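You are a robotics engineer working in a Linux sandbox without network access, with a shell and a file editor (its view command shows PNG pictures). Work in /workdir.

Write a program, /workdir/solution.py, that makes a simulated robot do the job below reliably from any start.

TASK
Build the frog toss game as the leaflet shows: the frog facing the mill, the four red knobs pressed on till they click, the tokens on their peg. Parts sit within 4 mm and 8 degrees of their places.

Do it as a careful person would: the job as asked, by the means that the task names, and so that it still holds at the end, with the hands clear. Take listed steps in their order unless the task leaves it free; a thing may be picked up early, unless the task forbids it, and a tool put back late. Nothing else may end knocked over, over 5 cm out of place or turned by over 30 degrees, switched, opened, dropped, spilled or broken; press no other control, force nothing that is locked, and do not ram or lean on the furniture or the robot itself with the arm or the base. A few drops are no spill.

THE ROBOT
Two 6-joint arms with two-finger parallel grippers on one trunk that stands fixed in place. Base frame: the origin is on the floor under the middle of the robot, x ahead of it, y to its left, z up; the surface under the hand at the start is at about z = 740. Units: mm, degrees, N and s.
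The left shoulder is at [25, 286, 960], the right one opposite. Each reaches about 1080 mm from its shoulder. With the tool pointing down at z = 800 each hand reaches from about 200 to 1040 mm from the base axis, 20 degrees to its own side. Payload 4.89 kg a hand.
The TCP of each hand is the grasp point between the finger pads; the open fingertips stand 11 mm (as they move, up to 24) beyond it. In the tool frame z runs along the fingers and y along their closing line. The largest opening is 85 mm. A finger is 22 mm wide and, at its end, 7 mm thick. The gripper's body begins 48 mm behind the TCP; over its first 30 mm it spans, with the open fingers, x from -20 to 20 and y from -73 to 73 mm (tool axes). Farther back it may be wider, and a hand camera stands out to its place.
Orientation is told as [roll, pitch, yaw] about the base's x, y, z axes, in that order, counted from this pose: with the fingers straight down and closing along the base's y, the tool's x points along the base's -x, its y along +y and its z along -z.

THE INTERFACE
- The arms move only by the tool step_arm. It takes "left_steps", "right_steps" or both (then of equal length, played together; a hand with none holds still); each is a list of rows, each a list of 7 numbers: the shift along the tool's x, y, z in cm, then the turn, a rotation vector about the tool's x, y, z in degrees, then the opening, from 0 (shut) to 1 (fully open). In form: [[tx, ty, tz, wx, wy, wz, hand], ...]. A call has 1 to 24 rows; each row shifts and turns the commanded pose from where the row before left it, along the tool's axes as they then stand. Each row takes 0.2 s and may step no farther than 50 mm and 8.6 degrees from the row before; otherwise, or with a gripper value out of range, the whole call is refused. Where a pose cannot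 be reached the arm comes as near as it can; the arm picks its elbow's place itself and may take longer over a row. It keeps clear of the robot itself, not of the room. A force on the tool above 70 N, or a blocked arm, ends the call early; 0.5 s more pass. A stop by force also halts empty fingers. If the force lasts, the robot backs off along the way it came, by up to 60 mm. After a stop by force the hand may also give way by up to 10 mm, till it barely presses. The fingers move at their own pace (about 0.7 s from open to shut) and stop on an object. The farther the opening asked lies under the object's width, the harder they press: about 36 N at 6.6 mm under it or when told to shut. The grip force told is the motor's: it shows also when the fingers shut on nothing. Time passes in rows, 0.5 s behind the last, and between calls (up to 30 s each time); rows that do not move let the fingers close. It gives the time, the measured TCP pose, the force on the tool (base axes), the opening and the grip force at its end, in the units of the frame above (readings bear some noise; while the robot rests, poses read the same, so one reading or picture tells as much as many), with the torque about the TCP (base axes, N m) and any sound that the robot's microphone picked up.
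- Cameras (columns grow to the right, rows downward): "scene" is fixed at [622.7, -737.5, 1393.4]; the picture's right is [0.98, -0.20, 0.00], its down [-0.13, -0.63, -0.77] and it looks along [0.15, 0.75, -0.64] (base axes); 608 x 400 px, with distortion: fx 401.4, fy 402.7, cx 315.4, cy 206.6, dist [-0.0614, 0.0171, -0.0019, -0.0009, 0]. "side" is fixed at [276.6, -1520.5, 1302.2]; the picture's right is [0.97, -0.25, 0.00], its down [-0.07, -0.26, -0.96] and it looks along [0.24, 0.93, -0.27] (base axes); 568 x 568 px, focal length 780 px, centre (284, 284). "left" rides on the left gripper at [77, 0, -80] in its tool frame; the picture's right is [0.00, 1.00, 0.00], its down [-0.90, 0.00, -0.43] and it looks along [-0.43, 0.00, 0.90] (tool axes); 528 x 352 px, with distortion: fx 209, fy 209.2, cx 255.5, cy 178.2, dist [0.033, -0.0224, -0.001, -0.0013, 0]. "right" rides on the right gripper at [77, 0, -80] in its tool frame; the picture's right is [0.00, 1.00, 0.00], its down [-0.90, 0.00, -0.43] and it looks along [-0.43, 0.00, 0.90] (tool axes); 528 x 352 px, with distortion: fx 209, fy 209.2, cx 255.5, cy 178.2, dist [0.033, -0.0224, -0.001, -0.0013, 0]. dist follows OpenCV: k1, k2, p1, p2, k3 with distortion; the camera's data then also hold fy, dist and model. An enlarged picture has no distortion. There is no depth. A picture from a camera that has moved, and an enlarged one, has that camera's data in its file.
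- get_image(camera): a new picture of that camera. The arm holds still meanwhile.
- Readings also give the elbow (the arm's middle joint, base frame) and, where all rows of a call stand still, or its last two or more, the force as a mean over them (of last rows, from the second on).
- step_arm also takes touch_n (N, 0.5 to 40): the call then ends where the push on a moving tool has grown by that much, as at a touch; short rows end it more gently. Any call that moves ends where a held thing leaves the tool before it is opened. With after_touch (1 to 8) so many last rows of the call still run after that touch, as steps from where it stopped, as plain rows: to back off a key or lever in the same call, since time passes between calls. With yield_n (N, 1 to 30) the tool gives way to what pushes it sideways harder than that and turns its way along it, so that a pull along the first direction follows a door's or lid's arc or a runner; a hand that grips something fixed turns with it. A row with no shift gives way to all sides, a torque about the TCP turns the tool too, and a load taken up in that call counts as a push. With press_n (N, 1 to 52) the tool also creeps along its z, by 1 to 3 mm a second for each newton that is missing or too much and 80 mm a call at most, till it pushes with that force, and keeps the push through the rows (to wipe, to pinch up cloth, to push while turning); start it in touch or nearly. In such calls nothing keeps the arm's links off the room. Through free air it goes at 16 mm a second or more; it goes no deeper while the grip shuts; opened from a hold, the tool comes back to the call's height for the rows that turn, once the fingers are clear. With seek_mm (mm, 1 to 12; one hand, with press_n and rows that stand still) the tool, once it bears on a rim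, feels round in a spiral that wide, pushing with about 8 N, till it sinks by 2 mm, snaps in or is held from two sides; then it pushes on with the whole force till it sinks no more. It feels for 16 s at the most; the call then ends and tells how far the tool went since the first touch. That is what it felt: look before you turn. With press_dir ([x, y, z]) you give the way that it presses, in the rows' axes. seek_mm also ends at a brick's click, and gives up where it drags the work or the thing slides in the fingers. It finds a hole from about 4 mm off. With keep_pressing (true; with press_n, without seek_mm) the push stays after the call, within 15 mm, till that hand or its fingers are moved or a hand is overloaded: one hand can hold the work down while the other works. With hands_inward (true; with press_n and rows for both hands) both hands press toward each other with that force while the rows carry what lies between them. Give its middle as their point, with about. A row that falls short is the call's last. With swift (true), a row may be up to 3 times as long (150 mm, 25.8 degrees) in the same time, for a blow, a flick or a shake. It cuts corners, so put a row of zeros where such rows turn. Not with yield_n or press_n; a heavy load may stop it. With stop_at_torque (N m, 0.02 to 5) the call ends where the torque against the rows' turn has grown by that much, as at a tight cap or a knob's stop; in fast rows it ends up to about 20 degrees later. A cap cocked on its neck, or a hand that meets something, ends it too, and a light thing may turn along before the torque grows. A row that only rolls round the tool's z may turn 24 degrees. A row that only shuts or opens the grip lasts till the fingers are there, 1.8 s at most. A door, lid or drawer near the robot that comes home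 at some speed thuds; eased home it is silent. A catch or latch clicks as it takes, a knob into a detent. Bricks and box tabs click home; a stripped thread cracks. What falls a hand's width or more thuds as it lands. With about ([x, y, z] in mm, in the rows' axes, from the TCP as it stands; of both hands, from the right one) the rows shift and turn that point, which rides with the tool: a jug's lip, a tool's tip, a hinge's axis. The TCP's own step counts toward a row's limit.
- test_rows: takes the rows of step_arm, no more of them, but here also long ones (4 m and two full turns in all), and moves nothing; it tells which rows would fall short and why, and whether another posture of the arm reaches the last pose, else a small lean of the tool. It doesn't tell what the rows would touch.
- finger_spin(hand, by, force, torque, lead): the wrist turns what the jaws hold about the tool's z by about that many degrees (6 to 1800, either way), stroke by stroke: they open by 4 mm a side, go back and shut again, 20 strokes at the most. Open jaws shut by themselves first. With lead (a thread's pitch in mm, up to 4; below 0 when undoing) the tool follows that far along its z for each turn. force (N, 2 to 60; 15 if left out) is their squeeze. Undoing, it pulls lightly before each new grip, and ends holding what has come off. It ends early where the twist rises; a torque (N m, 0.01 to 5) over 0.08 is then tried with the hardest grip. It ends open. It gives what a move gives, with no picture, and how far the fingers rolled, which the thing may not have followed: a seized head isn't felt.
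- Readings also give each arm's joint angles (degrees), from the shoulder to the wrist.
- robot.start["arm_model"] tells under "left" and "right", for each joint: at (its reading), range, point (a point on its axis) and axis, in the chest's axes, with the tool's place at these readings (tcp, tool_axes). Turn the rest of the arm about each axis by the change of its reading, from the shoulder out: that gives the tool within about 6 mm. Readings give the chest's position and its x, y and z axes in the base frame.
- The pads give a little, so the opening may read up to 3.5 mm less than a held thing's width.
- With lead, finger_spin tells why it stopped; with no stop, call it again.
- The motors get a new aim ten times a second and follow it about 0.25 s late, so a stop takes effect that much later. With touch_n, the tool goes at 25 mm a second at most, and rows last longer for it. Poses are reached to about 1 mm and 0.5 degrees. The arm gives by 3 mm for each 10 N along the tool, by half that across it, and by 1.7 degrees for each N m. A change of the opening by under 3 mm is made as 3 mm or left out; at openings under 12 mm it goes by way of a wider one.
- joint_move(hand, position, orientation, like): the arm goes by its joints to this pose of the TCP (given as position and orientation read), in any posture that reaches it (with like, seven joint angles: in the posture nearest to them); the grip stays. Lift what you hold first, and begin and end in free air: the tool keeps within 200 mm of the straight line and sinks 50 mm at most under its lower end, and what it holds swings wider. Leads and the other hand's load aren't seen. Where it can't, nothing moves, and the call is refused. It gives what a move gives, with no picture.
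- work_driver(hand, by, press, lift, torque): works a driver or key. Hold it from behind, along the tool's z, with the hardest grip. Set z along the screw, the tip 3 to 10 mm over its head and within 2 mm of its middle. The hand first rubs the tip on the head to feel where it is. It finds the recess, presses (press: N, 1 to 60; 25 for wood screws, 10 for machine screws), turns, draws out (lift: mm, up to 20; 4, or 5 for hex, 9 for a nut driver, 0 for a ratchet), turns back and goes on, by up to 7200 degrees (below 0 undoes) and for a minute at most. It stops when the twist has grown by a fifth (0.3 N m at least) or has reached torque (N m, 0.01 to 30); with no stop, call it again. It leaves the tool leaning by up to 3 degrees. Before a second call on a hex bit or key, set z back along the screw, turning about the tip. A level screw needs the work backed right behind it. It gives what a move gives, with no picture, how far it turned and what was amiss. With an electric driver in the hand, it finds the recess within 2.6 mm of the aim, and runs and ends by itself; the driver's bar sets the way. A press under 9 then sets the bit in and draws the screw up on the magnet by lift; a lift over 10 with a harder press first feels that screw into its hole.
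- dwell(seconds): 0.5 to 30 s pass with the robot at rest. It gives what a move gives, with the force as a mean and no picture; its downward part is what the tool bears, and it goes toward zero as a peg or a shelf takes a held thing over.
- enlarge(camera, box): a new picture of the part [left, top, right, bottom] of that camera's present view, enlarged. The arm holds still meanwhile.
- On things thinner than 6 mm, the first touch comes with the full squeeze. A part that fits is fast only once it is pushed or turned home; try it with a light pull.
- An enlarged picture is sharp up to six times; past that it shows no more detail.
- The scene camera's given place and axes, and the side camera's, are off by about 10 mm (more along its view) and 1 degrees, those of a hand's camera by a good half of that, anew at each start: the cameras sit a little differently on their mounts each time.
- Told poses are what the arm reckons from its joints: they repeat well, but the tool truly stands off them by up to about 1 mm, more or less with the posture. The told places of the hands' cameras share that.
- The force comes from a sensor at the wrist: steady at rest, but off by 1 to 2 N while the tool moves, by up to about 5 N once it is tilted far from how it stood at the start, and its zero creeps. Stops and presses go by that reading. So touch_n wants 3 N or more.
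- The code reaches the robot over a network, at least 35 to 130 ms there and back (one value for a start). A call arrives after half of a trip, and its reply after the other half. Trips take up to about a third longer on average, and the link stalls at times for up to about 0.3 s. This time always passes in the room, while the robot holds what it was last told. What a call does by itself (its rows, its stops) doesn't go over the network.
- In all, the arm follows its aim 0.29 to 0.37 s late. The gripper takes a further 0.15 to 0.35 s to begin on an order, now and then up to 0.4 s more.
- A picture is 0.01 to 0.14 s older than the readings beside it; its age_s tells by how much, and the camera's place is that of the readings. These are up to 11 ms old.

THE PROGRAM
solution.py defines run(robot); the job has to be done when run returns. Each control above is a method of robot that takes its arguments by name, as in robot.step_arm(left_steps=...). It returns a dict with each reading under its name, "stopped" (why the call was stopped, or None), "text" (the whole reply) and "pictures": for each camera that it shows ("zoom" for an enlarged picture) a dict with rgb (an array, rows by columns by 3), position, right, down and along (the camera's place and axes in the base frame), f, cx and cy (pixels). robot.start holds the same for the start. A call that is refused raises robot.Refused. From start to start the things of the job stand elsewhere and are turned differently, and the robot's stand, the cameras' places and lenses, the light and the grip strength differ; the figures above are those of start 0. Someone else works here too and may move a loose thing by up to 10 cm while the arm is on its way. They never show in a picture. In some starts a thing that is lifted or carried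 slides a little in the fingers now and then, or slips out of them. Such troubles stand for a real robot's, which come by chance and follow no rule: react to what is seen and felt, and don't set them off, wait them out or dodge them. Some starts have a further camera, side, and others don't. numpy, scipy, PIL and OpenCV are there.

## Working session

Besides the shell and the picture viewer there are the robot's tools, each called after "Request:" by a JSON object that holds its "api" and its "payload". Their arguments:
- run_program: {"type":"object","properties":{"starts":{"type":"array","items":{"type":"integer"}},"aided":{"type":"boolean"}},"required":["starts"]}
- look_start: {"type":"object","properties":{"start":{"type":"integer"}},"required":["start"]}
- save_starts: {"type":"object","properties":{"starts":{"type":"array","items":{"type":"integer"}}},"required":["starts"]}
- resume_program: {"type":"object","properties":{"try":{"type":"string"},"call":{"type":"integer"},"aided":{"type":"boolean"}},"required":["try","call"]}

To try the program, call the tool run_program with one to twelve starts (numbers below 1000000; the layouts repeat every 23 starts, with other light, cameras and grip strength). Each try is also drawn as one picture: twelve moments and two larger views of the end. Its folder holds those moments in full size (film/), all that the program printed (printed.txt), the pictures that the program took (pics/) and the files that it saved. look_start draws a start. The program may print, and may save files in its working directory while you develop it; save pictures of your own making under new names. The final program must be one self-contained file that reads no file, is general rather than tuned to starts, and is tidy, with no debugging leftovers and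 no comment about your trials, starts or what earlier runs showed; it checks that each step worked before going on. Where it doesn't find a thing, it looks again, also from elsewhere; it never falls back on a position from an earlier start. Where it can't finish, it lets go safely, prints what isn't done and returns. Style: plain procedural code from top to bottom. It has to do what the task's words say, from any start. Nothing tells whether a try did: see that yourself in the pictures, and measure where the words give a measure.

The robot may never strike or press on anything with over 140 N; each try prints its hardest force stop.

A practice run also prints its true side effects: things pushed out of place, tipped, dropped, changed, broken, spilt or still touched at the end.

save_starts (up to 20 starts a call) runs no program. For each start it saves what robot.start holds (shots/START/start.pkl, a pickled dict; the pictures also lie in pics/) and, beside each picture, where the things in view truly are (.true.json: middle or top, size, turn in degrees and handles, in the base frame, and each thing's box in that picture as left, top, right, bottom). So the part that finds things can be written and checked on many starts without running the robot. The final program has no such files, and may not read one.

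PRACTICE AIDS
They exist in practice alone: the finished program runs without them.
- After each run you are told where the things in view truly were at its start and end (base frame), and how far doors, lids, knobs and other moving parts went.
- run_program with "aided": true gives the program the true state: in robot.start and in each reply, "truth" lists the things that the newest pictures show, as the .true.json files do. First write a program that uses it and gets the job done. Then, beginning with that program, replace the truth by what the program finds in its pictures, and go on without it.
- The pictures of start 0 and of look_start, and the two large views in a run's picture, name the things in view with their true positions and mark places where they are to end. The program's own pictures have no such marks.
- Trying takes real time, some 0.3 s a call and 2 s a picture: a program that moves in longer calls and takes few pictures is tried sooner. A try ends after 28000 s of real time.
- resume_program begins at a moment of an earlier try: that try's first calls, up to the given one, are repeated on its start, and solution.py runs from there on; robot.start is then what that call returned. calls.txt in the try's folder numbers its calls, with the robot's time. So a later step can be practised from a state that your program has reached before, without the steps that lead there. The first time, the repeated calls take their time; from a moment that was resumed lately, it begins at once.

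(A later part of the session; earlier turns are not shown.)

Request:
{"api": "run_program", "payload": {"starts": [3], "aided": true}}

```text
start 3: the program ran to its end; ended at 5 s after 11 calls; force stops 0; side effects: none; picture: runs/004_start3/film.png
truly, at the start (base frame, mm): green game cabinet middle [685.0, 114.0, 776.0], turned 86.0 degrees; long divider middle [948.0, 342.0, 767.0], turned -72.0 degrees; short divider middle [907.0, 328.0, 767.0], turned -72.0 degrees; cream game deck middle [674.0, 411.0, 763.0], turned 90.0 degrees; green back board middle [835.0, -255.0, 790.0], turned -90.0 degrees; brass frog middle [855.0, -2.0, 767.0], turned 107.0 degrees; black mill post middle [529.0, 4.0, 762.0], turned -36.0 degrees; blue bridge middle [514.0, -95.0, 768.0], turned 97.0 degrees; black mill post middle [767.0, -50.0, 762.0], turned 129.0 degrees; blue bridge middle [819.0, -82.0, 768.0], turned 65.0 degrees; red paddle mill middle [812.0, -414.0, 757.0], turned 94.0 degrees; brass token middle [573.0, -180.0, 769.0], turned -90.0 degrees; brass token middle [573.0, -255.0, 769.0], turned -90.0 degrees; brass token middle [573.0, -330.0, 769.0], turned -90.0 degrees; red corner knob middle [766.0, -257.0, 764.0], turned -152.0 degrees; red corner knob middle [750.0, -430.0, 753.0], turned -40.0 degrees
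truly, at the end (base frame, mm): green game cabinet middle [685.0, 114.0, 776.0], turned 86.0 degrees; long divider middle [948.0, 342.0, 767.0], turned -72.0 degrees; short divider middle [907.0, 328.0, 767.0], turned -72.0 degrees; cream game deck middle [674.0, 411.0, 763.0], turned 90.0 degrees; green back board middle [835.0, -255.0, 790.0], turned -90.0 degrees; brass frog middle [855.0, -2.0, 767.0], turned 107.0 degrees; black mill post middle [529.0, 4.0, 762.0], turned -36.0 degrees; blue bridge middle [514.0, -95.0, 768.0], turned 97.0 degrees; black mill post middle [767.0, -50.0, 762.0], turned 129.0 degrees; blue bridge middle [819.0, -82.0, 768.0], turned 65.0 degrees; red paddle mill middle [812.0, -414.0, 757.0], turned 94.0 degrees; brass token middle [573.0, -180.0, 769.0], turned -90.0 degrees; brass token middle [573.0, -255.0, 769.0], turned -90.0 degrees; brass token middle [573.0, -330.0, 769.0], turned -90.0 degrees; red corner knob middle [766.0, -257.0, 764.0], turned -152.0 degrees; red corner knob middle [750.0, -430.0, 753.0], turned -40.0 degrees
eft_finger_gap: 85.3
left_finger_force: 0.0
left_joint angles: [16.8, 11.2, 0.0, 100.8, 112.0, 90.0, 16.8]
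left_elbow: [137.0, 389.0, 1377.1]
right_position: [449.5, -449.0, 1099.9]
right_orientation: [0.2, -0.1, 0.0]
right_wrist_force: [-0.7, 0.5, 0.4]
right_torque: [-0.07, -0.09, 0.02]
right_finger_gap: 85.3
right_finger_force: 0.1
right_joint angles: [-24.4, -17.1, 0.0, 110.6, 93.6, 89.8, -24.4]
right_elbow: [-50.9, -362.0, 1365.8]
right joints allow a turn about the tool's z of: [200.0, -150.0]
chest position: [-0.1, -0.1, 960.1]
chest axes: [[1.0, -0.0001, 0.0], [0.0001, 1.0, 0.0], [0.0, 0.0, 1.0]]
dict_keys(['stopped', 'text', 'time_s', 'left_position', 'left_orientation', 'left_wrist_force', 'left_torque', 'left_finger_gap', 'left_finger_force', 'left_joint angles', 'left_elbow', 'right_position', 'right_orientation', 'right_wrist_force', 'right_torque', 'right_finger_gap', 'right_finger_force', 'right_joint angles', 'right_elbow', "right joints allow a turn about the tool's z of", 'chest position', 'chest axes', 'truth', 'pictures']) []
time_s: 4.0
left_position: [750.0, 100.3, 999.5]
left_orientation: [-0.1, -25.0, 0.0]
left_wrist_force: [0.1, -0.8, 0.2]
left_torque: [0.13, 0.06, 0.05]
left_finger_gap: 85.3
left_finger_force: 0.0
left_joint angles: [17.0, 28.6, 0.0, 84.6, 137.3, 97.0, 15.5]
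left_elbow: [253.0, 354.1, 1332.8]
right_position: [450.0, -449.1, 1099.9]
right_orientation: [0.0, 0.0, 0.0]
right_wrist_force: [0.2, 0.8, -0.5]
right_torque: [-0.08, 0.01, 0.0]
right_finger_gap: 85.3
right_finger_force: 0.1
right_joint angles: [-24.3, -16.9, 0.0, 110.5, 93.6, 90.0, -24.3]
right_elbow: [-49.9, -362.8, 1366.9]
left joints allow a turn about the tool's z of: [190.0, -160.0]
chest position: [0.1, -0.1, 960.1]
chest axes: [[1.0, -0.0001, -0.0001], [0.0001, 1.0, 0.0], [0.0001, 0.0, 1.0]]
taken dict_keys(['stopped', 'text', 'taken', 'truth', 'pictures'])
2.98 times; it has an f, cx and cy of its own {'position': array([ 646.5,   99.8, 1038.1]), 'right': array([-3.0e-04,  1.0e+00, -2.2e-03]), 'down': array([0.6337, 0.0019, 0.7736]), 'along': array([ 0.7736, -0.0011, -0.6337]), 'f': 622.8, 'cx': -25.4, 'cy': -164.4, 'age_s': 0.037, 'rgb': (354, 528, 3)}
1.96 times; it has an f, cx and cy of its own {'position': array([ 119.5, -335.2, 1661.3]), 'right': array([ 0.4955, -0.8686,  0.    ]), 'down': array([-0.6761, -0.3857, -0.6278]), 'along': array([ 0.5453,  0.3111, -0.7784]), 'f': 1005.4, 'cx': 125.1, 'cy': 409.5, 'age_s': 0.056, 'rgb': (397, 608, 3)}
```

```bash
cd /workdir; ls -R runs/004_start3; head -c 1500 runs/004_start3/printed.txt; cat runs/004_start3/calls.txt | cut -c1-200; cd runs/004_start3/pics;  python3 - <<'E'
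import cv2,glob,numpy as np
f=sorted(glob.glob('*zoom.png'))
I=[cv2.imread(x) for x in f]
print([i.shape for i in I])
cv2.imwrite('/workdir/m.png',np.hstack([np.vstack(I[0:3]),np.vstack(I[3:6])]))
E
```

```text
runs/004_start3:
calls.txt
film
film.png
pics
printed.txt
solution.py

runs/004_start3/film:
00_0s.png
01_0s.png
02_0s.png
03_5s.png
04_5s.png
05_5s.png
06_5s.png
07_5s.png
08_5s.png
09_5s.png
10_5s.png
11_5s.png

runs/004_start3/pics:
000_left.json
000_left.png
000_right.json
000_right.png
000_scene.json
000_scene.png
000_side.json
000_side.png
003_left.json
003_left.png
004_zoom.json
004_zoom.png
005_zoom.json
005_zoom.png
006_zoom.json
006_zoom.png
007_zoom.json
007_zoom.png
008_zoom.json
008_zoom.png
009_zoom.json
009_zoom.png
010_scene.json
010_scene.png
011_zoom.json
011_zoom.png
/workdir/runs/004_start3 ['.link', 'solution.py', 'printed.txt', 'pics'] 3.13.15 (main, Aug  5 2026, 12:25:43) [GCC 15.3.0]
['Refused', 'start']
dict_keys(['stopped', 'text', 'time_s', 'left_position', 'left_orientation', 'left_wrist_force', 'left_torque', 'left_finger_gap', 'left_finger_force', 'left_joint angles', 'left_elbow', 'right_position', 'right_orientation', 'right_wrist_force', 'right_torque', 'right_finger_gap', 'right_finger_force', 'right_joint angles', 'right_elbow', 'chest position', 'chest axes', 'truth', 'pictures', 'arm_model'])
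time_s: 2.0
left_position: [544.0, 133.9, 987.9]
left_orientation: [0.0, 0.0, 0.0]
left_wrist_force: [-0.1, 0.1, 0.1]
left_torque: [0.0, -0.03, 0.0]
left_finger_gap: 85.3
left_finger_force: 0.0
left_joint angles: [16.8, 11.2, 0.0, 100.8, 112.0, 90.0, 16.8]
left_elbow: [137.0, 389.0, 1377.1]
right_position: [449.5, -449.0, 1099.9]
right_orientation: [0.2, -0.1, 0.0]
right_wrist_force: [-0.7, 0.5, 0.4]
right_torque: [-0.07, -0.09, 0.02]
right_finger_gap: 85.3
right_finger_force: 0.1
right_joint angles: [-24.4, -17.1, 0.0, 110.6, 93.6, 89.8, -24.4]
right_elbow: [-50.9, -362.0, 1365.8]
right joints allow a turn about the tool's z of: [200.0, -150.0]
chest position: [-0.1, -0.1, 960.1]
chest axes: [[1.0, -0.0001, 0.0], [0.0001, 1.0, 0.0], [0.0, 0.0, 1.0]]
dict_keys(['stopped', 'text', 'time_s', 'left_position', 'left_orientation', 'left_wrist_force', 'left_torque', 'left_finger_gap', 'left_finger_force', 'left_joint angles', 'left_elbow'1 2.0 s step_arm
2 4.0 s step_arm
3 4.1 s get_image
4 4.2 s enlarge
5 4.3 s enlarge
6 4.4 s enlarge
7 4.6 s enlarge
8 4.7 s enlarge
9 4.8 s enlarge
10 4.9 s get_image
11 5.1 s enlarge
[(354, 528, 3), (354, 528, 3), (354, 528, 3), (354, 528, 3), (354, 528, 3), (354, 528, 3), (397, 608, 3)]
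```

View /workdir/m.png

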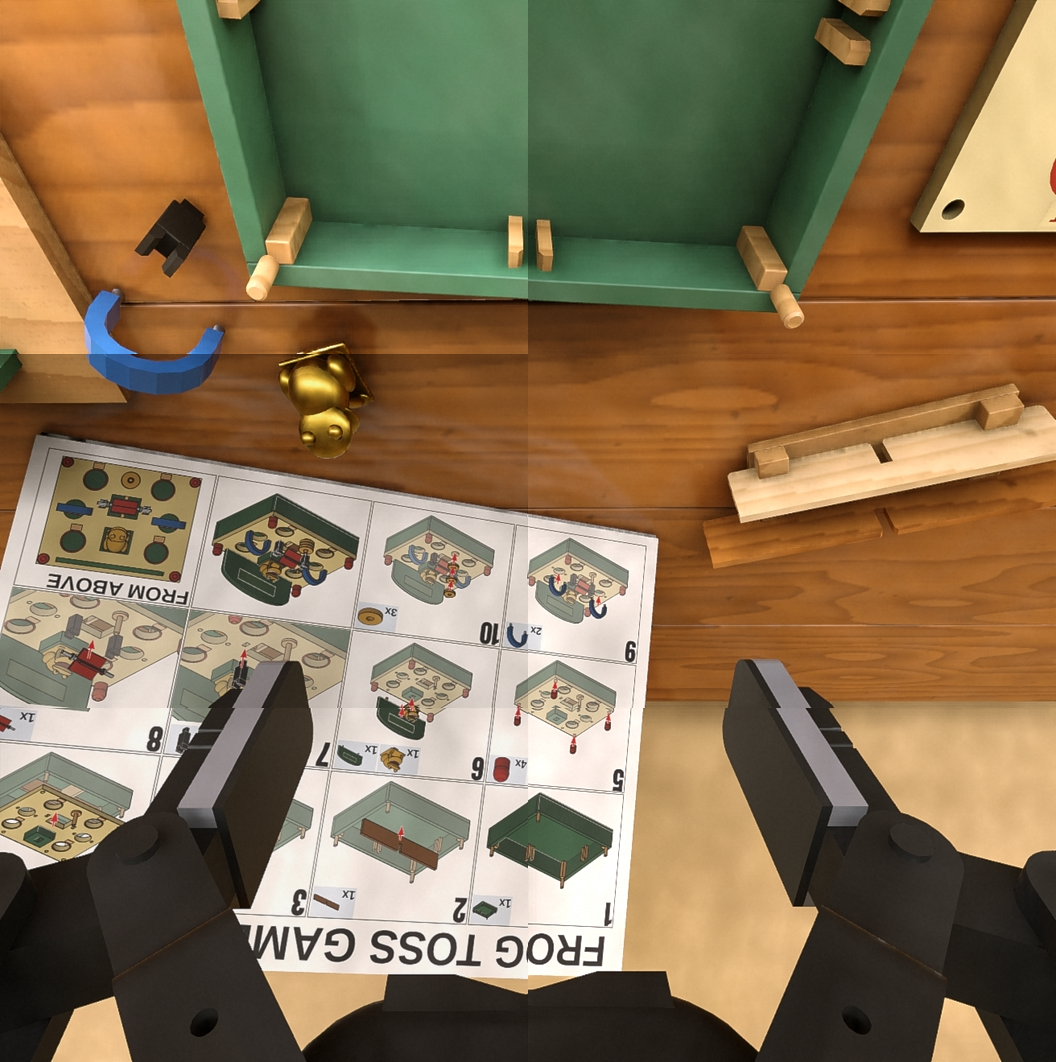

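View /workdir/runs/004_start3/film.png

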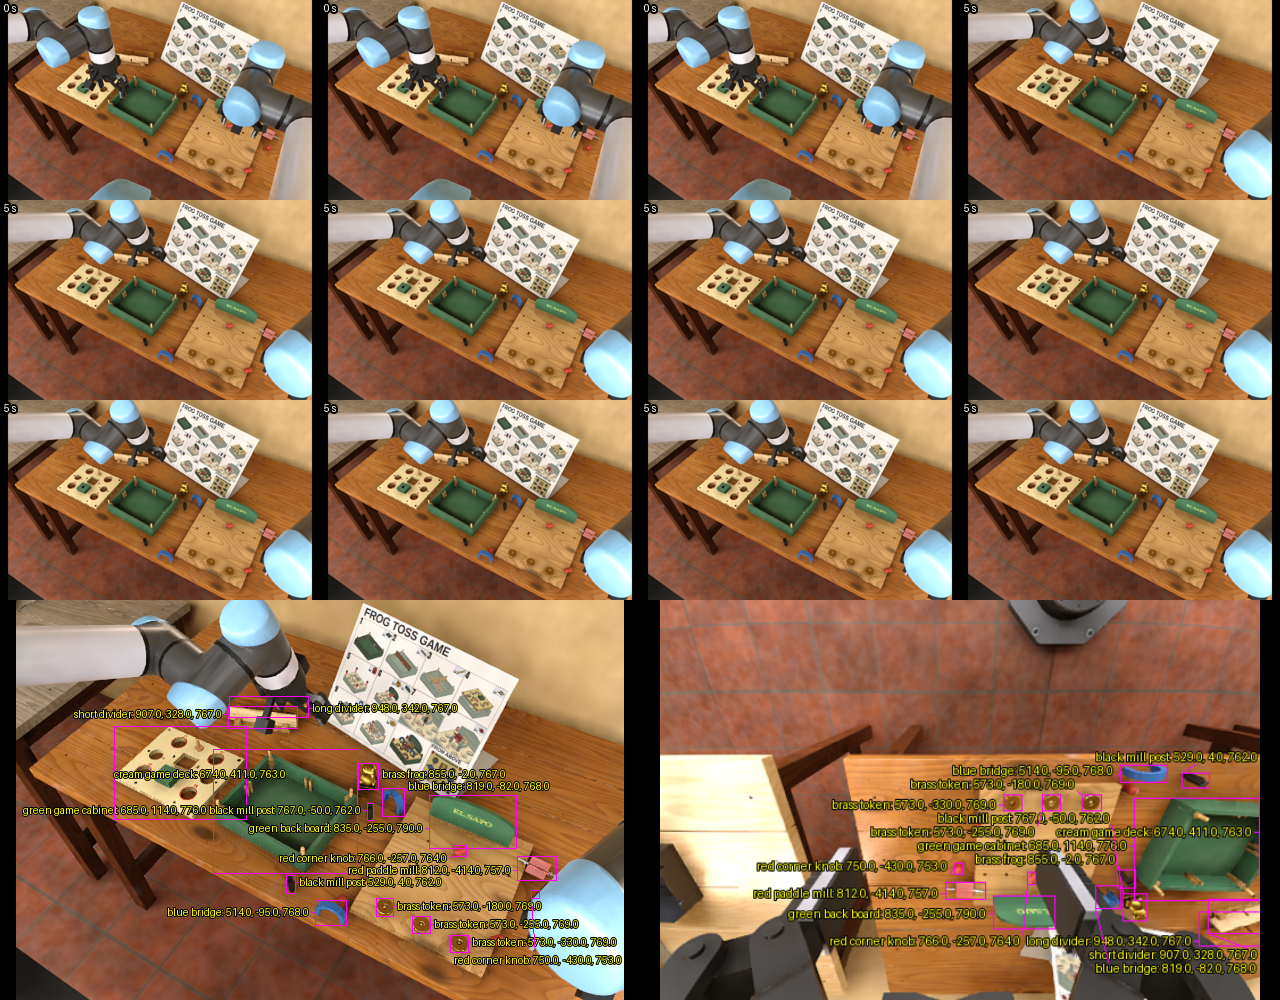

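```bash
cd /workdir; mkdir -p dev; cat > dev/lib0.py <<'E'
import numpy as np, pickle, os, sys, cv2
from scipy.spatial.transform import Rotation as Rot
R0=np.diag([-1.,1,-1])
def ori(o): return Rot.from_euler('xyz',o,degrees=True).as_matrix()@R0
def goto(robot,last,hand,p,R,grip=1.0,step=40,**kw):
    p=np.array(p,float)
    p0=np.array(last[hand+'_position']);Ra=ori(last[hand+'_orientation'])
    rv=Rot.from_matrix(Ra.T@R).as_rotvec()
    n=int(max(1,np.ceil(np.linalg.norm(p-p0)/step),np.ceil(np.degrees(np.linalg.norm(rv))/8)))
    rows=[];Rc=Ra
    for i in range(n):
        rows.append([*(Rc.T@(p-p0)/n/10),*np.degrees(rv/n),grip]);Rc=Rc@Rot.from_rotvec(rv/n).as_matrix()
    for i in range(0,n,24):
        last=robot.step_arm(**{hand+'_steps':rows[i:i+24]},**kw)
        if last['stopped']: print('STOP',last['stopped']);break
    return last
def proj(c,P):
    P=np.atleast_2d(P)-c['position']
    x=P@c['right']/(P@c['along']);y=P@c['down']/(P@c['along'])
    if 'dist' in c:
        k1,k2,p1,p2,k3=c['dist'];r=x*x+y*y;g=1+k1*r+k2*r*r
        x,y=x*g+2*p1*x*y+p2*(r+2*x*x),y*g+p1*(r+2*y*y)+2*p2*x*y
    return np.stack([c['f']*x+c['cx'],c.get('fy',c['f'])*y+c['cy']],-1)
E
cat > solution.py <<'E'
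import sys; sys.path.insert(0,'/workdir/dev')
from lib0 import *
def run(robot):
    last=robot.start
    last=goto(robot,last,'right',np.array([450,-450,1100.]),R0)
    last=goto(robot,last,'left',np.array([760,-20,1080.]),ori([0,-65,0]))
    print(last['text'])
    r=robot.get_image(camera='left')
    for y in (20,80,140,200):
      for x in (88,176,264,352):
        r=robot.enlarge(camera='left',box=[x,y,x+88,y+60])
E
```

```text
(no output)
```

Request:
{"api": "run_program", "payload": {"starts": [3]}}

```text
start 3: the program ran to its end; ended at 7 s after 19 calls; force stops 0; side effects: none; picture: runs/005_start3/film.png
truly, at the start (base frame, mm): green game cabinet middle [685.0, 114.0, 776.0], turned 86.0 degrees; long divider middle [948.0, 342.0, 767.0], turned -72.0 degrees; short divider middle [907.0, 328.0, 767.0], turned -72.0 degrees; cream game deck middle [674.0, 411.0, 763.0], turned 90.0 degrees; green back board middle [835.0, -255.0, 790.0], turned -90.0 degrees; brass frog middle [855.0, -2.0, 767.0], turned 107.0 degrees; black mill post middle [529.0, 4.0, 762.0], turned -36.0 degrees; blue bridge middle [514.0, -95.0, 768.0], turned 97.0 degrees; black mill post middle [767.0, -50.0, 762.0], turned 129.0 degrees; blue bridge middle [819.0, -82.0, 768.0], turned 65.0 degrees; red paddle mill middle [812.0, -414.0, 757.0], turned 94.0 degrees; brass token middle [573.0, -180.0, 769.0], turned -90.0 degrees; brass token middle [573.0, -255.0, 769.0], turned -90.0 degrees; brass token middle [573.0, -330.0, 769.0], turned -90.0 degrees; red corner knob middle [766.0, -257.0, 764.0], turned -152.0 degrees; red corner knob middle [750.0, -430.0, 753.0], turned -40.0 degrees
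truly, at the end (base frame, mm): green game cabinet middle [685.0, 114.0, 776.0], turned 86.0 degrees; long divider middle [948.0, 342.0, 767.0], turned -72.0 degrees; short divider middle [907.0, 328.0, 767.0], turned -72.0 degrees; cream game deck middle [674.0, 411.0, 763.0], turned 90.0 degrees; green back board middle [835.0, -255.0, 790.0], turned -90.0 degrees; brass frog middle [855.0, -2.0, 767.0], turned 107.0 degrees; black mill post middle [529.0, 4.0, 762.0], turned -36.0 degrees; blue bridge middle [514.0, -95.0, 768.0], turned 97.0 degrees; black mill post middle [767.0, -50.0, 762.0], turned 129.0 degrees; blue bridge middle [819.0, -82.0, 768.0], turned 65.0 degrees; red paddle mill middle [812.0, -414.0, 757.0], turned 94.0 degrees; brass token middle [573.0, -180.0, 769.0], turned -90.0 degrees; brass token middle [573.0, -255.0, 769.0], turned -90.0 degrees; brass token middle [573.0, -330.0, 769.0], turned -90.0 degrees; red corner knob middle [766.0, -257.0, 764.0], turned -152.0 degrees; red corner knob middle [750.0, -430.0, 753.0], turned -40.0 degrees
time_s: 4.5
left_position: [760.2, -19.8, 1080.2]
left_orientation: [-0.4, -64.7, 0.4]
left_wrist_force: [-0.6, -0.6, 1.8]
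left_torque: [0.07, 0.25, 0.07]
left_finger_gap: 85.3
left_finger_force: 0.0
left_joint angles: [30.6, 36.9, 0.0, 84.5, 182.5, 117.3, 14.4]
left_elbow: [276.0, 284.1, 1299.8]
right_position: [449.8, -449.7, 1099.9]
right_orientation: [0.0, 0.0, 0.0]
right_wrist_force: [-0.3, 0.1, 0.5]
right_torque: [0.0, -0.04, 0.01]
right_finger_gap: 85.3
right_finger_force: 0.1
right_joint angles: [-24.4, -16.9, 0.0, 110.5, 93.6, 90.0, -24.3]
right_elbow: [-49.9, -362.8, 1366.9]
left joints allow a turn about the tool's z of: [190.0, -160.0]
chest position: [0.0, -0.1, 960.1]
chest axes: [[1.0, -0.0001, 0.0], [0.0001, 1.0, 0.0], [0.0, 0.0, 1.0]]
```

```bash
cd /workdir; cd runs/005_start3/pics;  python3 - <<'E'
import cv2,glob,numpy as np
f=sorted(glob.glob('*zoom.png'))
I=[cv2.imread(x) for x in f]
m=np.vstack([np.hstack(I[i:i+4]) for i in range(0,16,4)])[::-1,::-1]
cv2.imwrite('/workdir/m.png',m)
E
```

```text
(no output)
```

View /workdir/m.png

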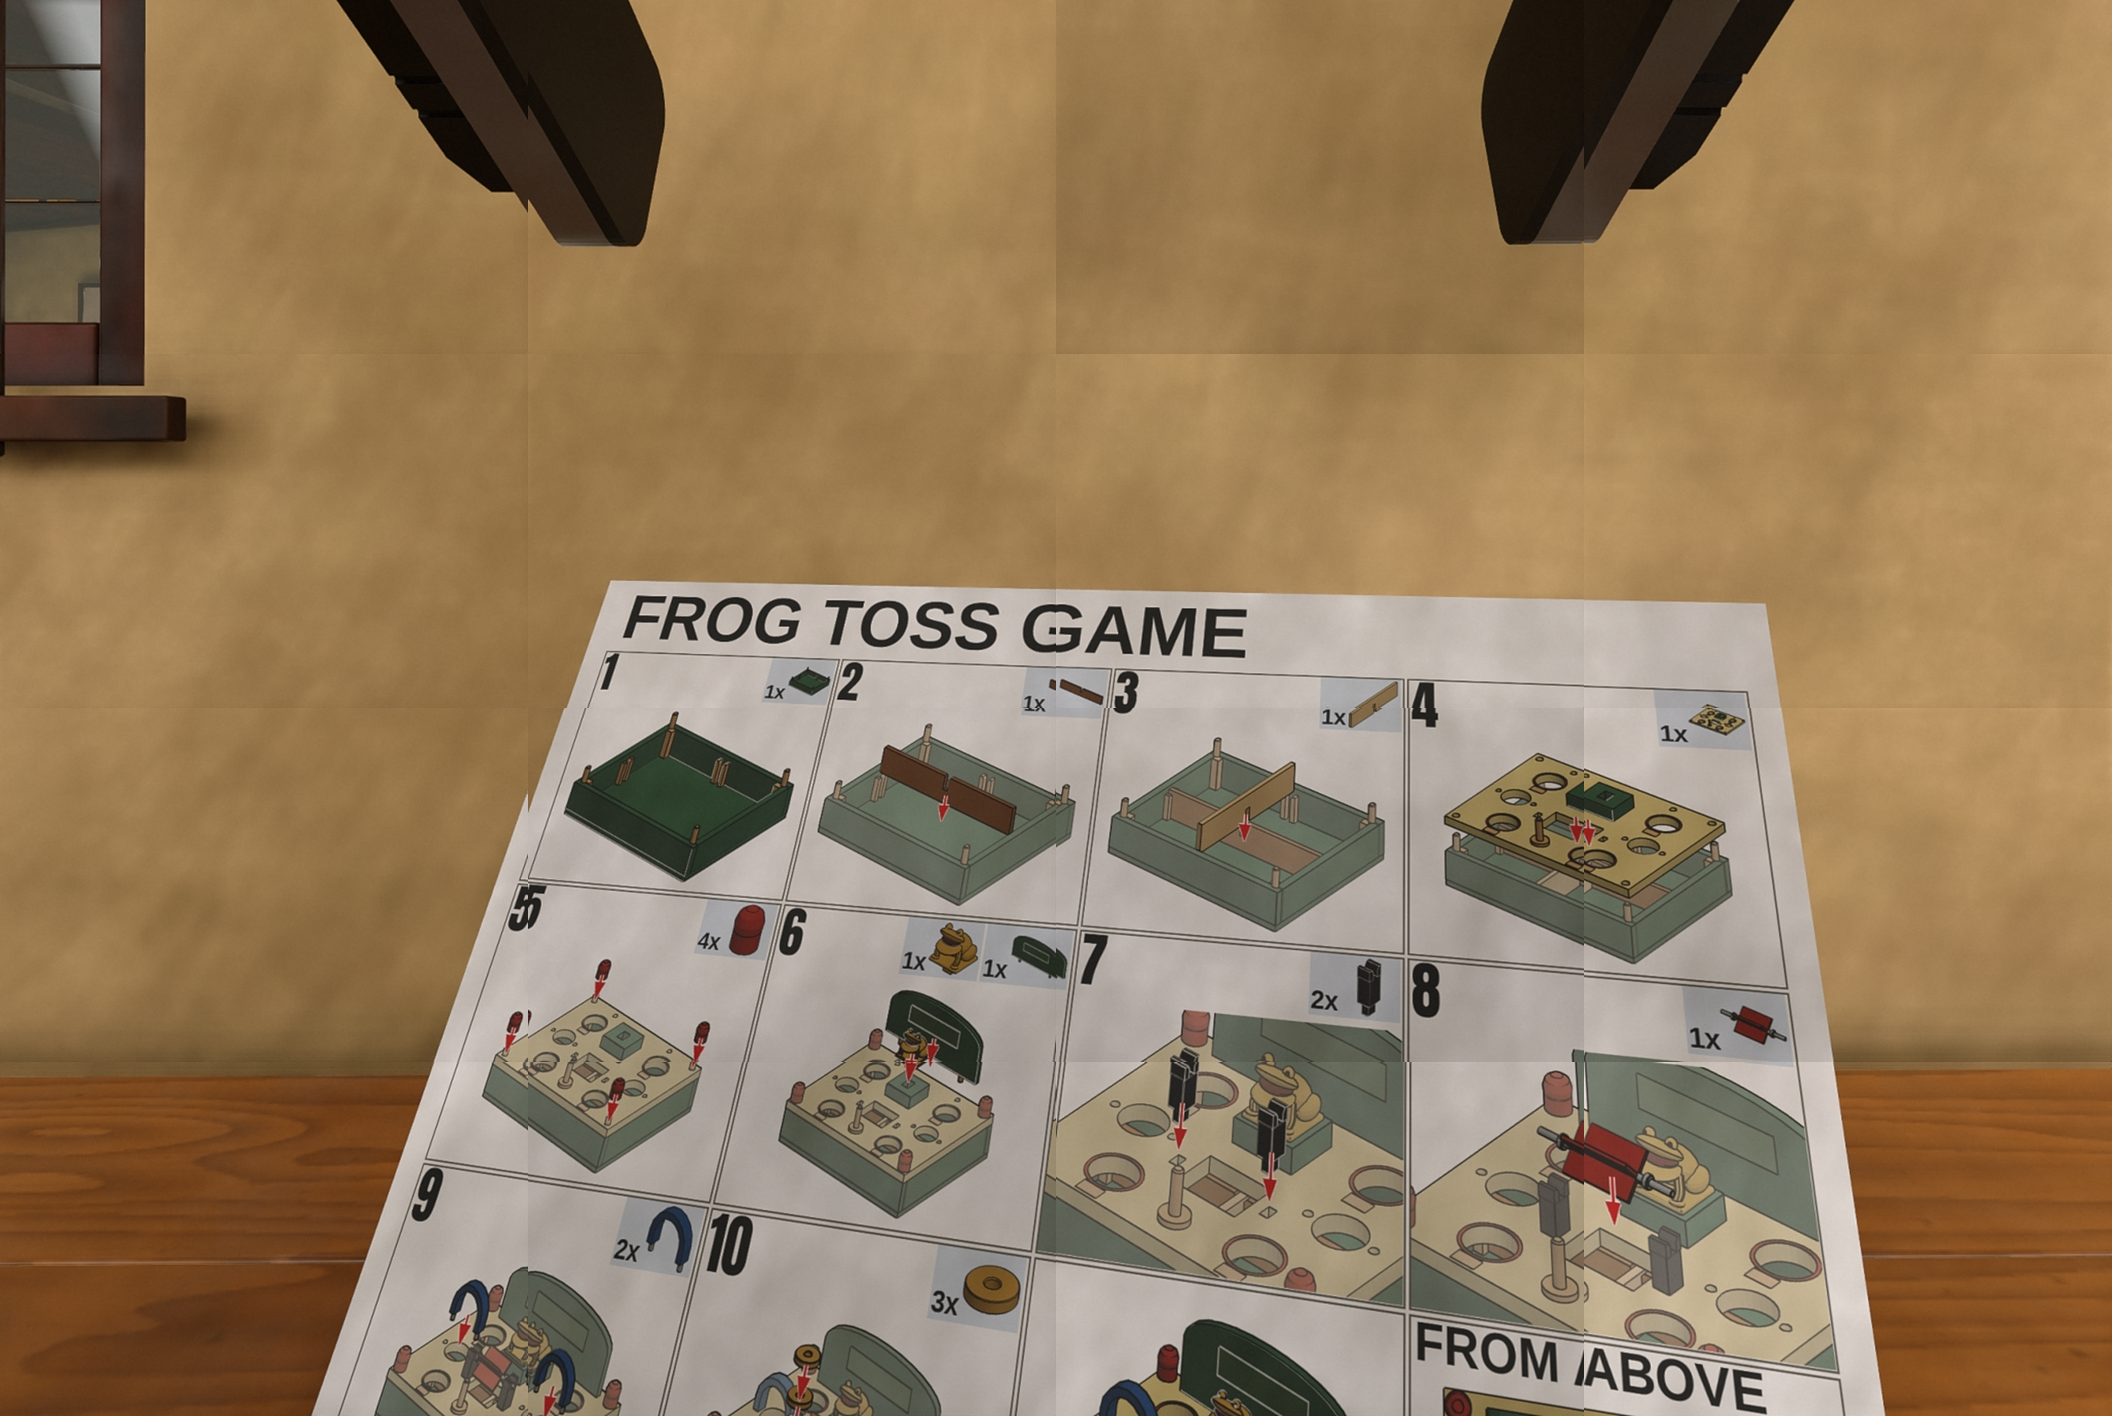

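```bash
cd /workdir; cat > dev/tab.py <<'E'
import json,glob,pickle,collections
A=collections.defaultdict(list)
for s in range(26):
    T={}
    for f in glob.glob(f'shots/{s}/pics/*.true.json'):
        for t in json.load(open(f))['things']:
            T[(t['name'],tuple(t['centre']))]=t
    for k in sorted(T):
        t=T[k]; A[t['name']].append((s,*[int(v) for v in t['centre']],int(t['yaw']),t['tilt']))
for n in A:
    if 'token' in n: continue
    print(n,len(A[n])); print(' '.join('%d:(%d,%d,%d y%d t%d)'%a for a in A[n]))
E
python3 dev/tab.py
python3 - <<'E'
import cv2,numpy as np
ims=[cv2.imread(f'/workdir/shots/{i}/pics/000_scene.png') for i in range(12,24)]
cv2.imwrite('/workdir/m.png',np.vstack([np.hstack(ims[i:i+3]) for i in range(0,12,3)]))
E
```

```text
black mill post 52
0:(880,-219,762 y96 t0) 0:(897,-113,762 y129 t0) 1:(828,-366,762 y-7 t0) 1:(940,161,762 y-153 t0) 2:(866,-324,762 y-43 t0) 2:(1067,-105,762 y42 t0) 3:(529,4,762 y-36 t0) 3:(767,-50,762 y129 t0) 4:(902,177,762 y-40 t0) 4:(908,-37,762 y-159 t0) 5:(562,108,762 y-170 t0) 5:(573,-255,762 y167 t0) 6:(834,209,762 y1 t0) 6:(929,156,762 y21 t0) 7:(908,181,762 y66 t0) 7:(979,-26,762 y115 t0) 8:(648,76,762 y25 t0) 8:(727,-326,762 y-136 t0) 9:(638,175,762 y41 t0) 9:(949,58,762 y115 t0) 10:(529,-25,762 y-88 t0) 10:(840,89,762 y-10 t0) 11:(621,268,762 y-36 t0) 11:(897,153,762 y-112 t0) 12:(773,132,762 y52 t0) 12:(909,274,762 y-37 t0) 13:(546,134,762 y-157 t0) 13:(784,9,746 y133 t90) 14:(940,69,762 y175 t0) 14:(952,-182,762 y-79 t0) 15:(838,10,746 y90 t90) 15:(923,25,762 y75 t0) 16:(902,-377,762 y37 t0) 16:(943,43,762 y129 t0) 17:(779,-277,748 y-4 t90) 17:(919,-72,762 y68 t0) 18:(512,-199,762 y54 t0) 18:(524,-139,762 y11 t0) 19:(505,-72,762 y42 t0) 19:(566,-241,762 y-3 t0) 20:(640,110,762 y-81 t0) 20:(975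,19,762 y97 t0) 21:(568,-148,762 y36 t0) 21:(574,-202,762 y131 t0) 22:(622,54,762 y49 t0) 22:(1032,29,762 y118 t0) 23:(880,-219,762 y96 t0) 23:(897,-113,762 y129 t0) 24:(828,-366,762 y-7 t0) 24:(940,161,762 y-153 t0) 25:(866,-324,762 y-43 t0) 25:(1067,-105,762 y42 t0)
blue bridge 52
0:(878,35,768 y178 t0) 0:(901,-26,768 y84 t0) 1:(771,-390,768 y-94 t0) 1:(1003,37,768 y165 t0) 2:(735,22,768 y-7 t0) 2:(968,-7,747 y-43 t90) 3:(514,-95,768 y97 t0) 3:(819,-82,768 y65 t0) 4:(520,-155,768 y-92 t0) 4:(947,-217,768 y-167 t0) 5:(731,-418,768 y14 t0) 5:(976,-210,768 y172 t0) 6:(629,-413,768 y-48 t0) 6:(764,-416,768 y100 t0) 7:(583,81,768 y-142 t0) 7:(623,-343,768 y20 t0) 8:(705,-283,768 y7 t0) 8:(904,0,747 y-126 t90) 9:(670,57,768 y-35 t0) 9:(1003,-75,768 y-116 t0) 10:(758,-295,773 y-89 t0) 10:(840,180,768 y-23 t0) 11:(679,-294,768 y113 t0) 11:(823,-287,768 y55 t0) 12:(522,9,768 y54 t0) 12:(660,-271,768 y-69 t0) 13:(670,-355,768 y-63 t0) 13:(772,59,768 y131 t0) 14:(738,-472,768 y68 t0) 14:(904,-39,768 y-90 t0) 15:(626,-338,768 y-27 t0) 15:(822,-365,768 y112 t0) 16:(781,-412,768 y58 t0) 16:(1059,-183,768 y132 t0) 17:(536,82,768 y68 t0) 17:(609,59,747 y1 t90) 18:(913,-323,768 y-77 t0) 18:(965,-139,768 y-102 t0) 19:(796,-251,768 y141 t0) 19:(884,237,768 y-117 t0) 20:(925,-327,768 y28 t0) 20:(982,111,768 y83 t0) 21:(617,25,768 y63 t0) 21:(672,-395,768 y7 t0) 22:(615,111,768 y101 t0) 22:(773,-265,747 y-179 t90) 23:(878,35,768 y178 t0) 23:(901,-26,768 y84 t0) 24:(771,-390,768 y-94 t0) 24:(1003,37,768 y165 t0) 25:(735,22,768 y-7 t0) 25:(968,-7,747 y-43 t90)
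brass frog 26
0:(543,-34,767 y-26 t0) 1:(891,46,767 y-175 t0) 2:(847,11,767 y-41 t0) 3:(855,-2,767 y107 t0) 4:(795,-370,767 y96 t0) 5:(818,-193,771 y-88 t0) 6:(849,16,767 y-90 t0) 7:(802,-341,767 y-171 t0) 8:(755,94,759 y96 t100) 9:(1009,-257,760 y108 t73) 10:(917,-181,767 y-1 t0) 11:(999,-87,758 y-167 t135) 12:(908,38,767 y41 t0) 13:(670,72,758 y54 t135) 14:(1073,-189,767 y-54 t0) 15:(619,95,767 y-21 t0) 16:(863,-205,771 y-90 t0) 17:(980,-151,767 y-42 t0) 18:(666,-342,767 y24 t0) 19:(763,-55,771 y-90 t0) 20:(655,-327,767 y57 t0) 21:(838,-387,760 y-10 t73) 22:(908,-261,767 y68 t0) 23:(543,-34,767 y-26 t0) 24:(891,46,767 y-175 t0) 25:(847,11,767 y-41 t0)
cream game deck 26
0:(632,419,763 y-80 t0) 1:(741,481,763 y-71 t0) 2:(751,481,763 y97 t0) 3:(674,411,763 y90 t0) 4:(643,410,763 y5 t0) 5:(694,422,763 y-106 t0) 6:(672,425,763 y-89 t0) 7:(687,423,763 y-91 t0) 8:(644,521,763 y-104 t0) 9:(746,480,763 y-95 t0) 10:(651,414,763 y-80 t0) 11:(689,496,763 y-75 t0) 12:(636,571,763 y-82 t0) 13:(653,567,763 y-94 t0) 14:(701,390,763 y-93 t0) 15:(702,492,763 y-88 t0) 16:(743,428,763 y-5 t0) 17:(635,525,763 y3 t0) 18:(638,419,763 y77 t0) 19:(666,594,763 y-94 t0) 20:(740,487,763 y-85 t0) 21:(704,440,763 y90 t0) 22:(769,559,763 y-88 t0) 23:(632,419,763 y-80 t0) 24:(741,481,763 y-71 t0) 25:(751,481,763 y97 t0)
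green back board 26
0:(835,-205,790 y-90 t0) 1:(929,-191,790 y-91 t0) 2:(935,-155,790 y-90 t0) 3:(835,-255,790 y-90 t0) 4:(835,-155,790 y-90 t0) 5:(890,-191,790 y-88 t0) 6:(885,-205,790 y-90 t0) 7:(885,-155,790 y-90 t0) 8:(835,-105,790 y-90 t0) 9:(935,-155,790 y-90 t0) 10:(826,-206,790 y-89 t0) 11:(877,-95,790 y-91 t0) 12:(835,-55,790 y-90 t0) 13:(835,-155,790 y-90 t0) 14:(865,-241,790 y-89 t0) 15:(885,-155,790 y-90 t0) 16:(935,-205,790 y-90 t0) 17:(835,-105,790 y-90 t0) 18:(835,-155,790 y-90 t0) 19:(835,-55,790 y-90 t0) 20:(935,-155,790 y-90 t0) 21:(885,-205,790 y-90 t0) 22:(935,-55,790 y-90 t0) 23:(835,-205,790 y-90 t0) 24:(929,-191,790 y-91 t0) 25:(935,-155,790 y-90 t0)
green game cabinet 26
0:(714,96,776 y-81 t0) 1:(721,148,776 y-87 t0) 2:(796,177,776 y7 t0) 3:(685,114,776 y86 t0) 4:(669,139,776 y-161 t0) 5:(758,125,776 y13 t0) 6:(676,90,776 y-107 t0) 7:(737,130,776 y89 t0) 8:(733,226,776 y11 t0) 9:(815,172,776 y-90 t0) 10:(635,122,776 y-88 t0) 11:(761,211,776 y-90 t0) 12:(656,267,776 y178 t0) 13:(741,214,776 y175 t0) 14:(722,64,776 y-118 t0) 15:(780,157,776 y-82 t0) 16:(764,122,776 y159 t0) 17:(740,188,776 y-2 t0) 18:(671,134,776 y165 t0) 19:(659,233,776 y-15 t0) 20:(817,176,776 y-9 t0) 21:(811,101,776 y159 t0) 22:(853,295,776 y178 t0) 23:(714,96,776 y-81 t0) 24:(721,148,776 y-87 t0) 25:(796,177,776 y7 t0)
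long divider 26
0:(966,329,767 y-124 t0) 1:(970,317,767 y-80 t0) 2:(953,435,767 y-84 t0) 3:(948,342,767 y-72 t0) 4:(866,388,767 y-93 t0) 5:(922,385,767 y-97 t0) 6:(877,444,767 y-83 t0) 7:(885,358,767 y-94 t0) 8:(904,481,767 y-75 t0) 9:(946,434,767 y-88 t0) 10:(897,407,767 y-95 t0) 11:(992,454,767 y-64 t0) 12:(843,502,767 y-84 t0) 13:(936,443,767 y-91 t0) 14:(912,358,767 y-84 t0) 15:(950,449,767 y-107 t0) 16:(984,407,767 y-76 t0) 17:(850,550,767 y-79 t0) 18:(883,489,767 y-81 t0) 19:(896,472,767 y-96 t0) 20:(978,441,767 y-69 t0) 21:(911,390,767 y-110 t0) 22:(952,550,767 y-90 t0) 23:(966,329,767 y-124 t0) 24:(970,317,767 y-80 t0) 25:(953,435,767 y-84 t0)
red corner knob 52
0:(505,-245,753 y-160 t0) 0:(607,-330,765 y-3 t88) 1:(607,-337,749 y-162 t89) 1:(785,-118,765 y-90 t88) 2:(736,-355,749 y-51 t88) 2:(901,-217,765 y-57 t88) 3:(750,-430,753 y-40 t0) 3:(766,-257,764 y-152 t101) 4:(578,-302,753 y70 t0) 4:(755,-270,765 y-46 t88) 5:(791,-17,749 y11 t88) 5:(846,-85,765 y-81 t88) 6:(573,-257,753 y61 t0) 6:(848,-243,765 y68 t88) 7:(715,-270,765 y-151 t88) 7:(778,-200,765 y-90 t88) 8:(516,-229,749 y1 t88) 8:(778,-89,765 y21 t88) 9:(697,-325,749 y-150 t89) 9:(780,-319,753 y-164 t0) 10:(677,-402,749 y133 t88) 10:(874,44,753 y46 t0) 11:(661,38,765 y-146 t88) 11:(857,78,753 y89 t67) 12:(875,219,753 y-66 t0) 12:(877,141,753 y-13 t0) 13:(667,-313,749 y-115 t88) 13:(895,-7,753 y-70 t0) 14:(796,-457,753 y-74 t0) 14:(849,-365,765 y70 t88) 15:(610,182,753 y-164 t0) 15:(961,-133,753 y-91 t0) 16:(865,-139,765 y-168 t92) 16:(1004,-160,753 y-48 t0) 17:(513,37,753 y122 t0) 17:(615,-300,749 y-4 t88) 18:(597,-30,765 y146 t88) 18:(788,-204,765 y-92 t88) 19:(672,-145,765 y-146 t88) 19:(735,-156,765 y64 t88) 20:(687,41,753 y106 t0) 20:(737,-246,765 y33 t88) 21:(672,-214,765 y-71 t88) 21:(935,-131,753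 y129 t0) 22:(692,219,753 y53 t0) 22:(879,91,749 y-105 t88) 23:(505,-245,753 y-160 t0) 23:(607,-330,765 y-3 t88) 24:(607,-337,749 y-162 t89) 24:(785,-118,765 y-90 t88) 25:(736,-355,749 y-51 t88) 25:(901,-217,765 y-57 t88)
red paddle mill 26
0:(740,-162,770 y-86 t0) 1:(874,-246,770 y70 t0) 2:(812,-310,762 y108 t25) 3:(812,-414,757 y94 t9) 4:(663,-335,754 y24 t0) 5:(809,-357,755 y-47 t90) 6:(751,-113,770 y-130 t0) 7:(976,-134,754 y-130 t0) 8:(754,-215,770 y-149 t0) 9:(858,-56,770 y105 t0) 10:(729,-200,770 y-22 t0) 11:(694,-173,770 y-4 t0) 12:(653,5,770 y174 t0) 13:(905,-165,754 y-110 t0) 14:(725,-191,770 y63 t0) 15:(724,-2,754 y-1 t0) 16:(1006,-274,754 y117 t0) 17:(512,-197,754 y85 t0) 18:(734,-80,770 y66 t0) 19:(651,-228,754 y-170 t0) 20:(765,-342,754 y-127 t0) 21:(743,-361,762 y77 t25) 22:(778,-221,754 y178 t90) 23:(740,-162,770 y-86 t0) 24:(874,-246,770 y70 t0) 25:(812,-310,762 y108 t25)
short divider 26
0:(930,353,767 y-124 t0) 1:(927,309,767 y-80 t0) 2:(909,430,767 y-84 t0) 3:(907,328,767 y-72 t0) 4:(822,390,767 y-93 t0) 5:(879,390,767 y-97 t0) 6:(833,439,767 y-83 t0) 7:(841,361,767 y-94 t0) 8:(861,470,767 y-75 t0) 9:(902,432,767 y-88 t0) 10:(853,411,767 y-95 t0) 11:(953,435,767 y-64 t0) 12:(799,497,767 y-84 t0) 13:(892,444,767 y-91 t0) 14:(869,353,767 y-84 t0) 15:(908,462,767 y-107 t0) 16:(941,397,767 y-76 t0) 17:(807,541,767 y-79 t0) 18:(840,483,767 y-81 t0) 19:(852,477,767 y-96 t0) 20:(937,425,767 y-69 t0) 21:(870,405,767 y-110 t0) 22:(908,550,767 y-90 t0) 23:(930,353,767 y-124 t0) 24:(927,309,767 y-80 t0) 25:(909,430,767 y-84 t0)
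```

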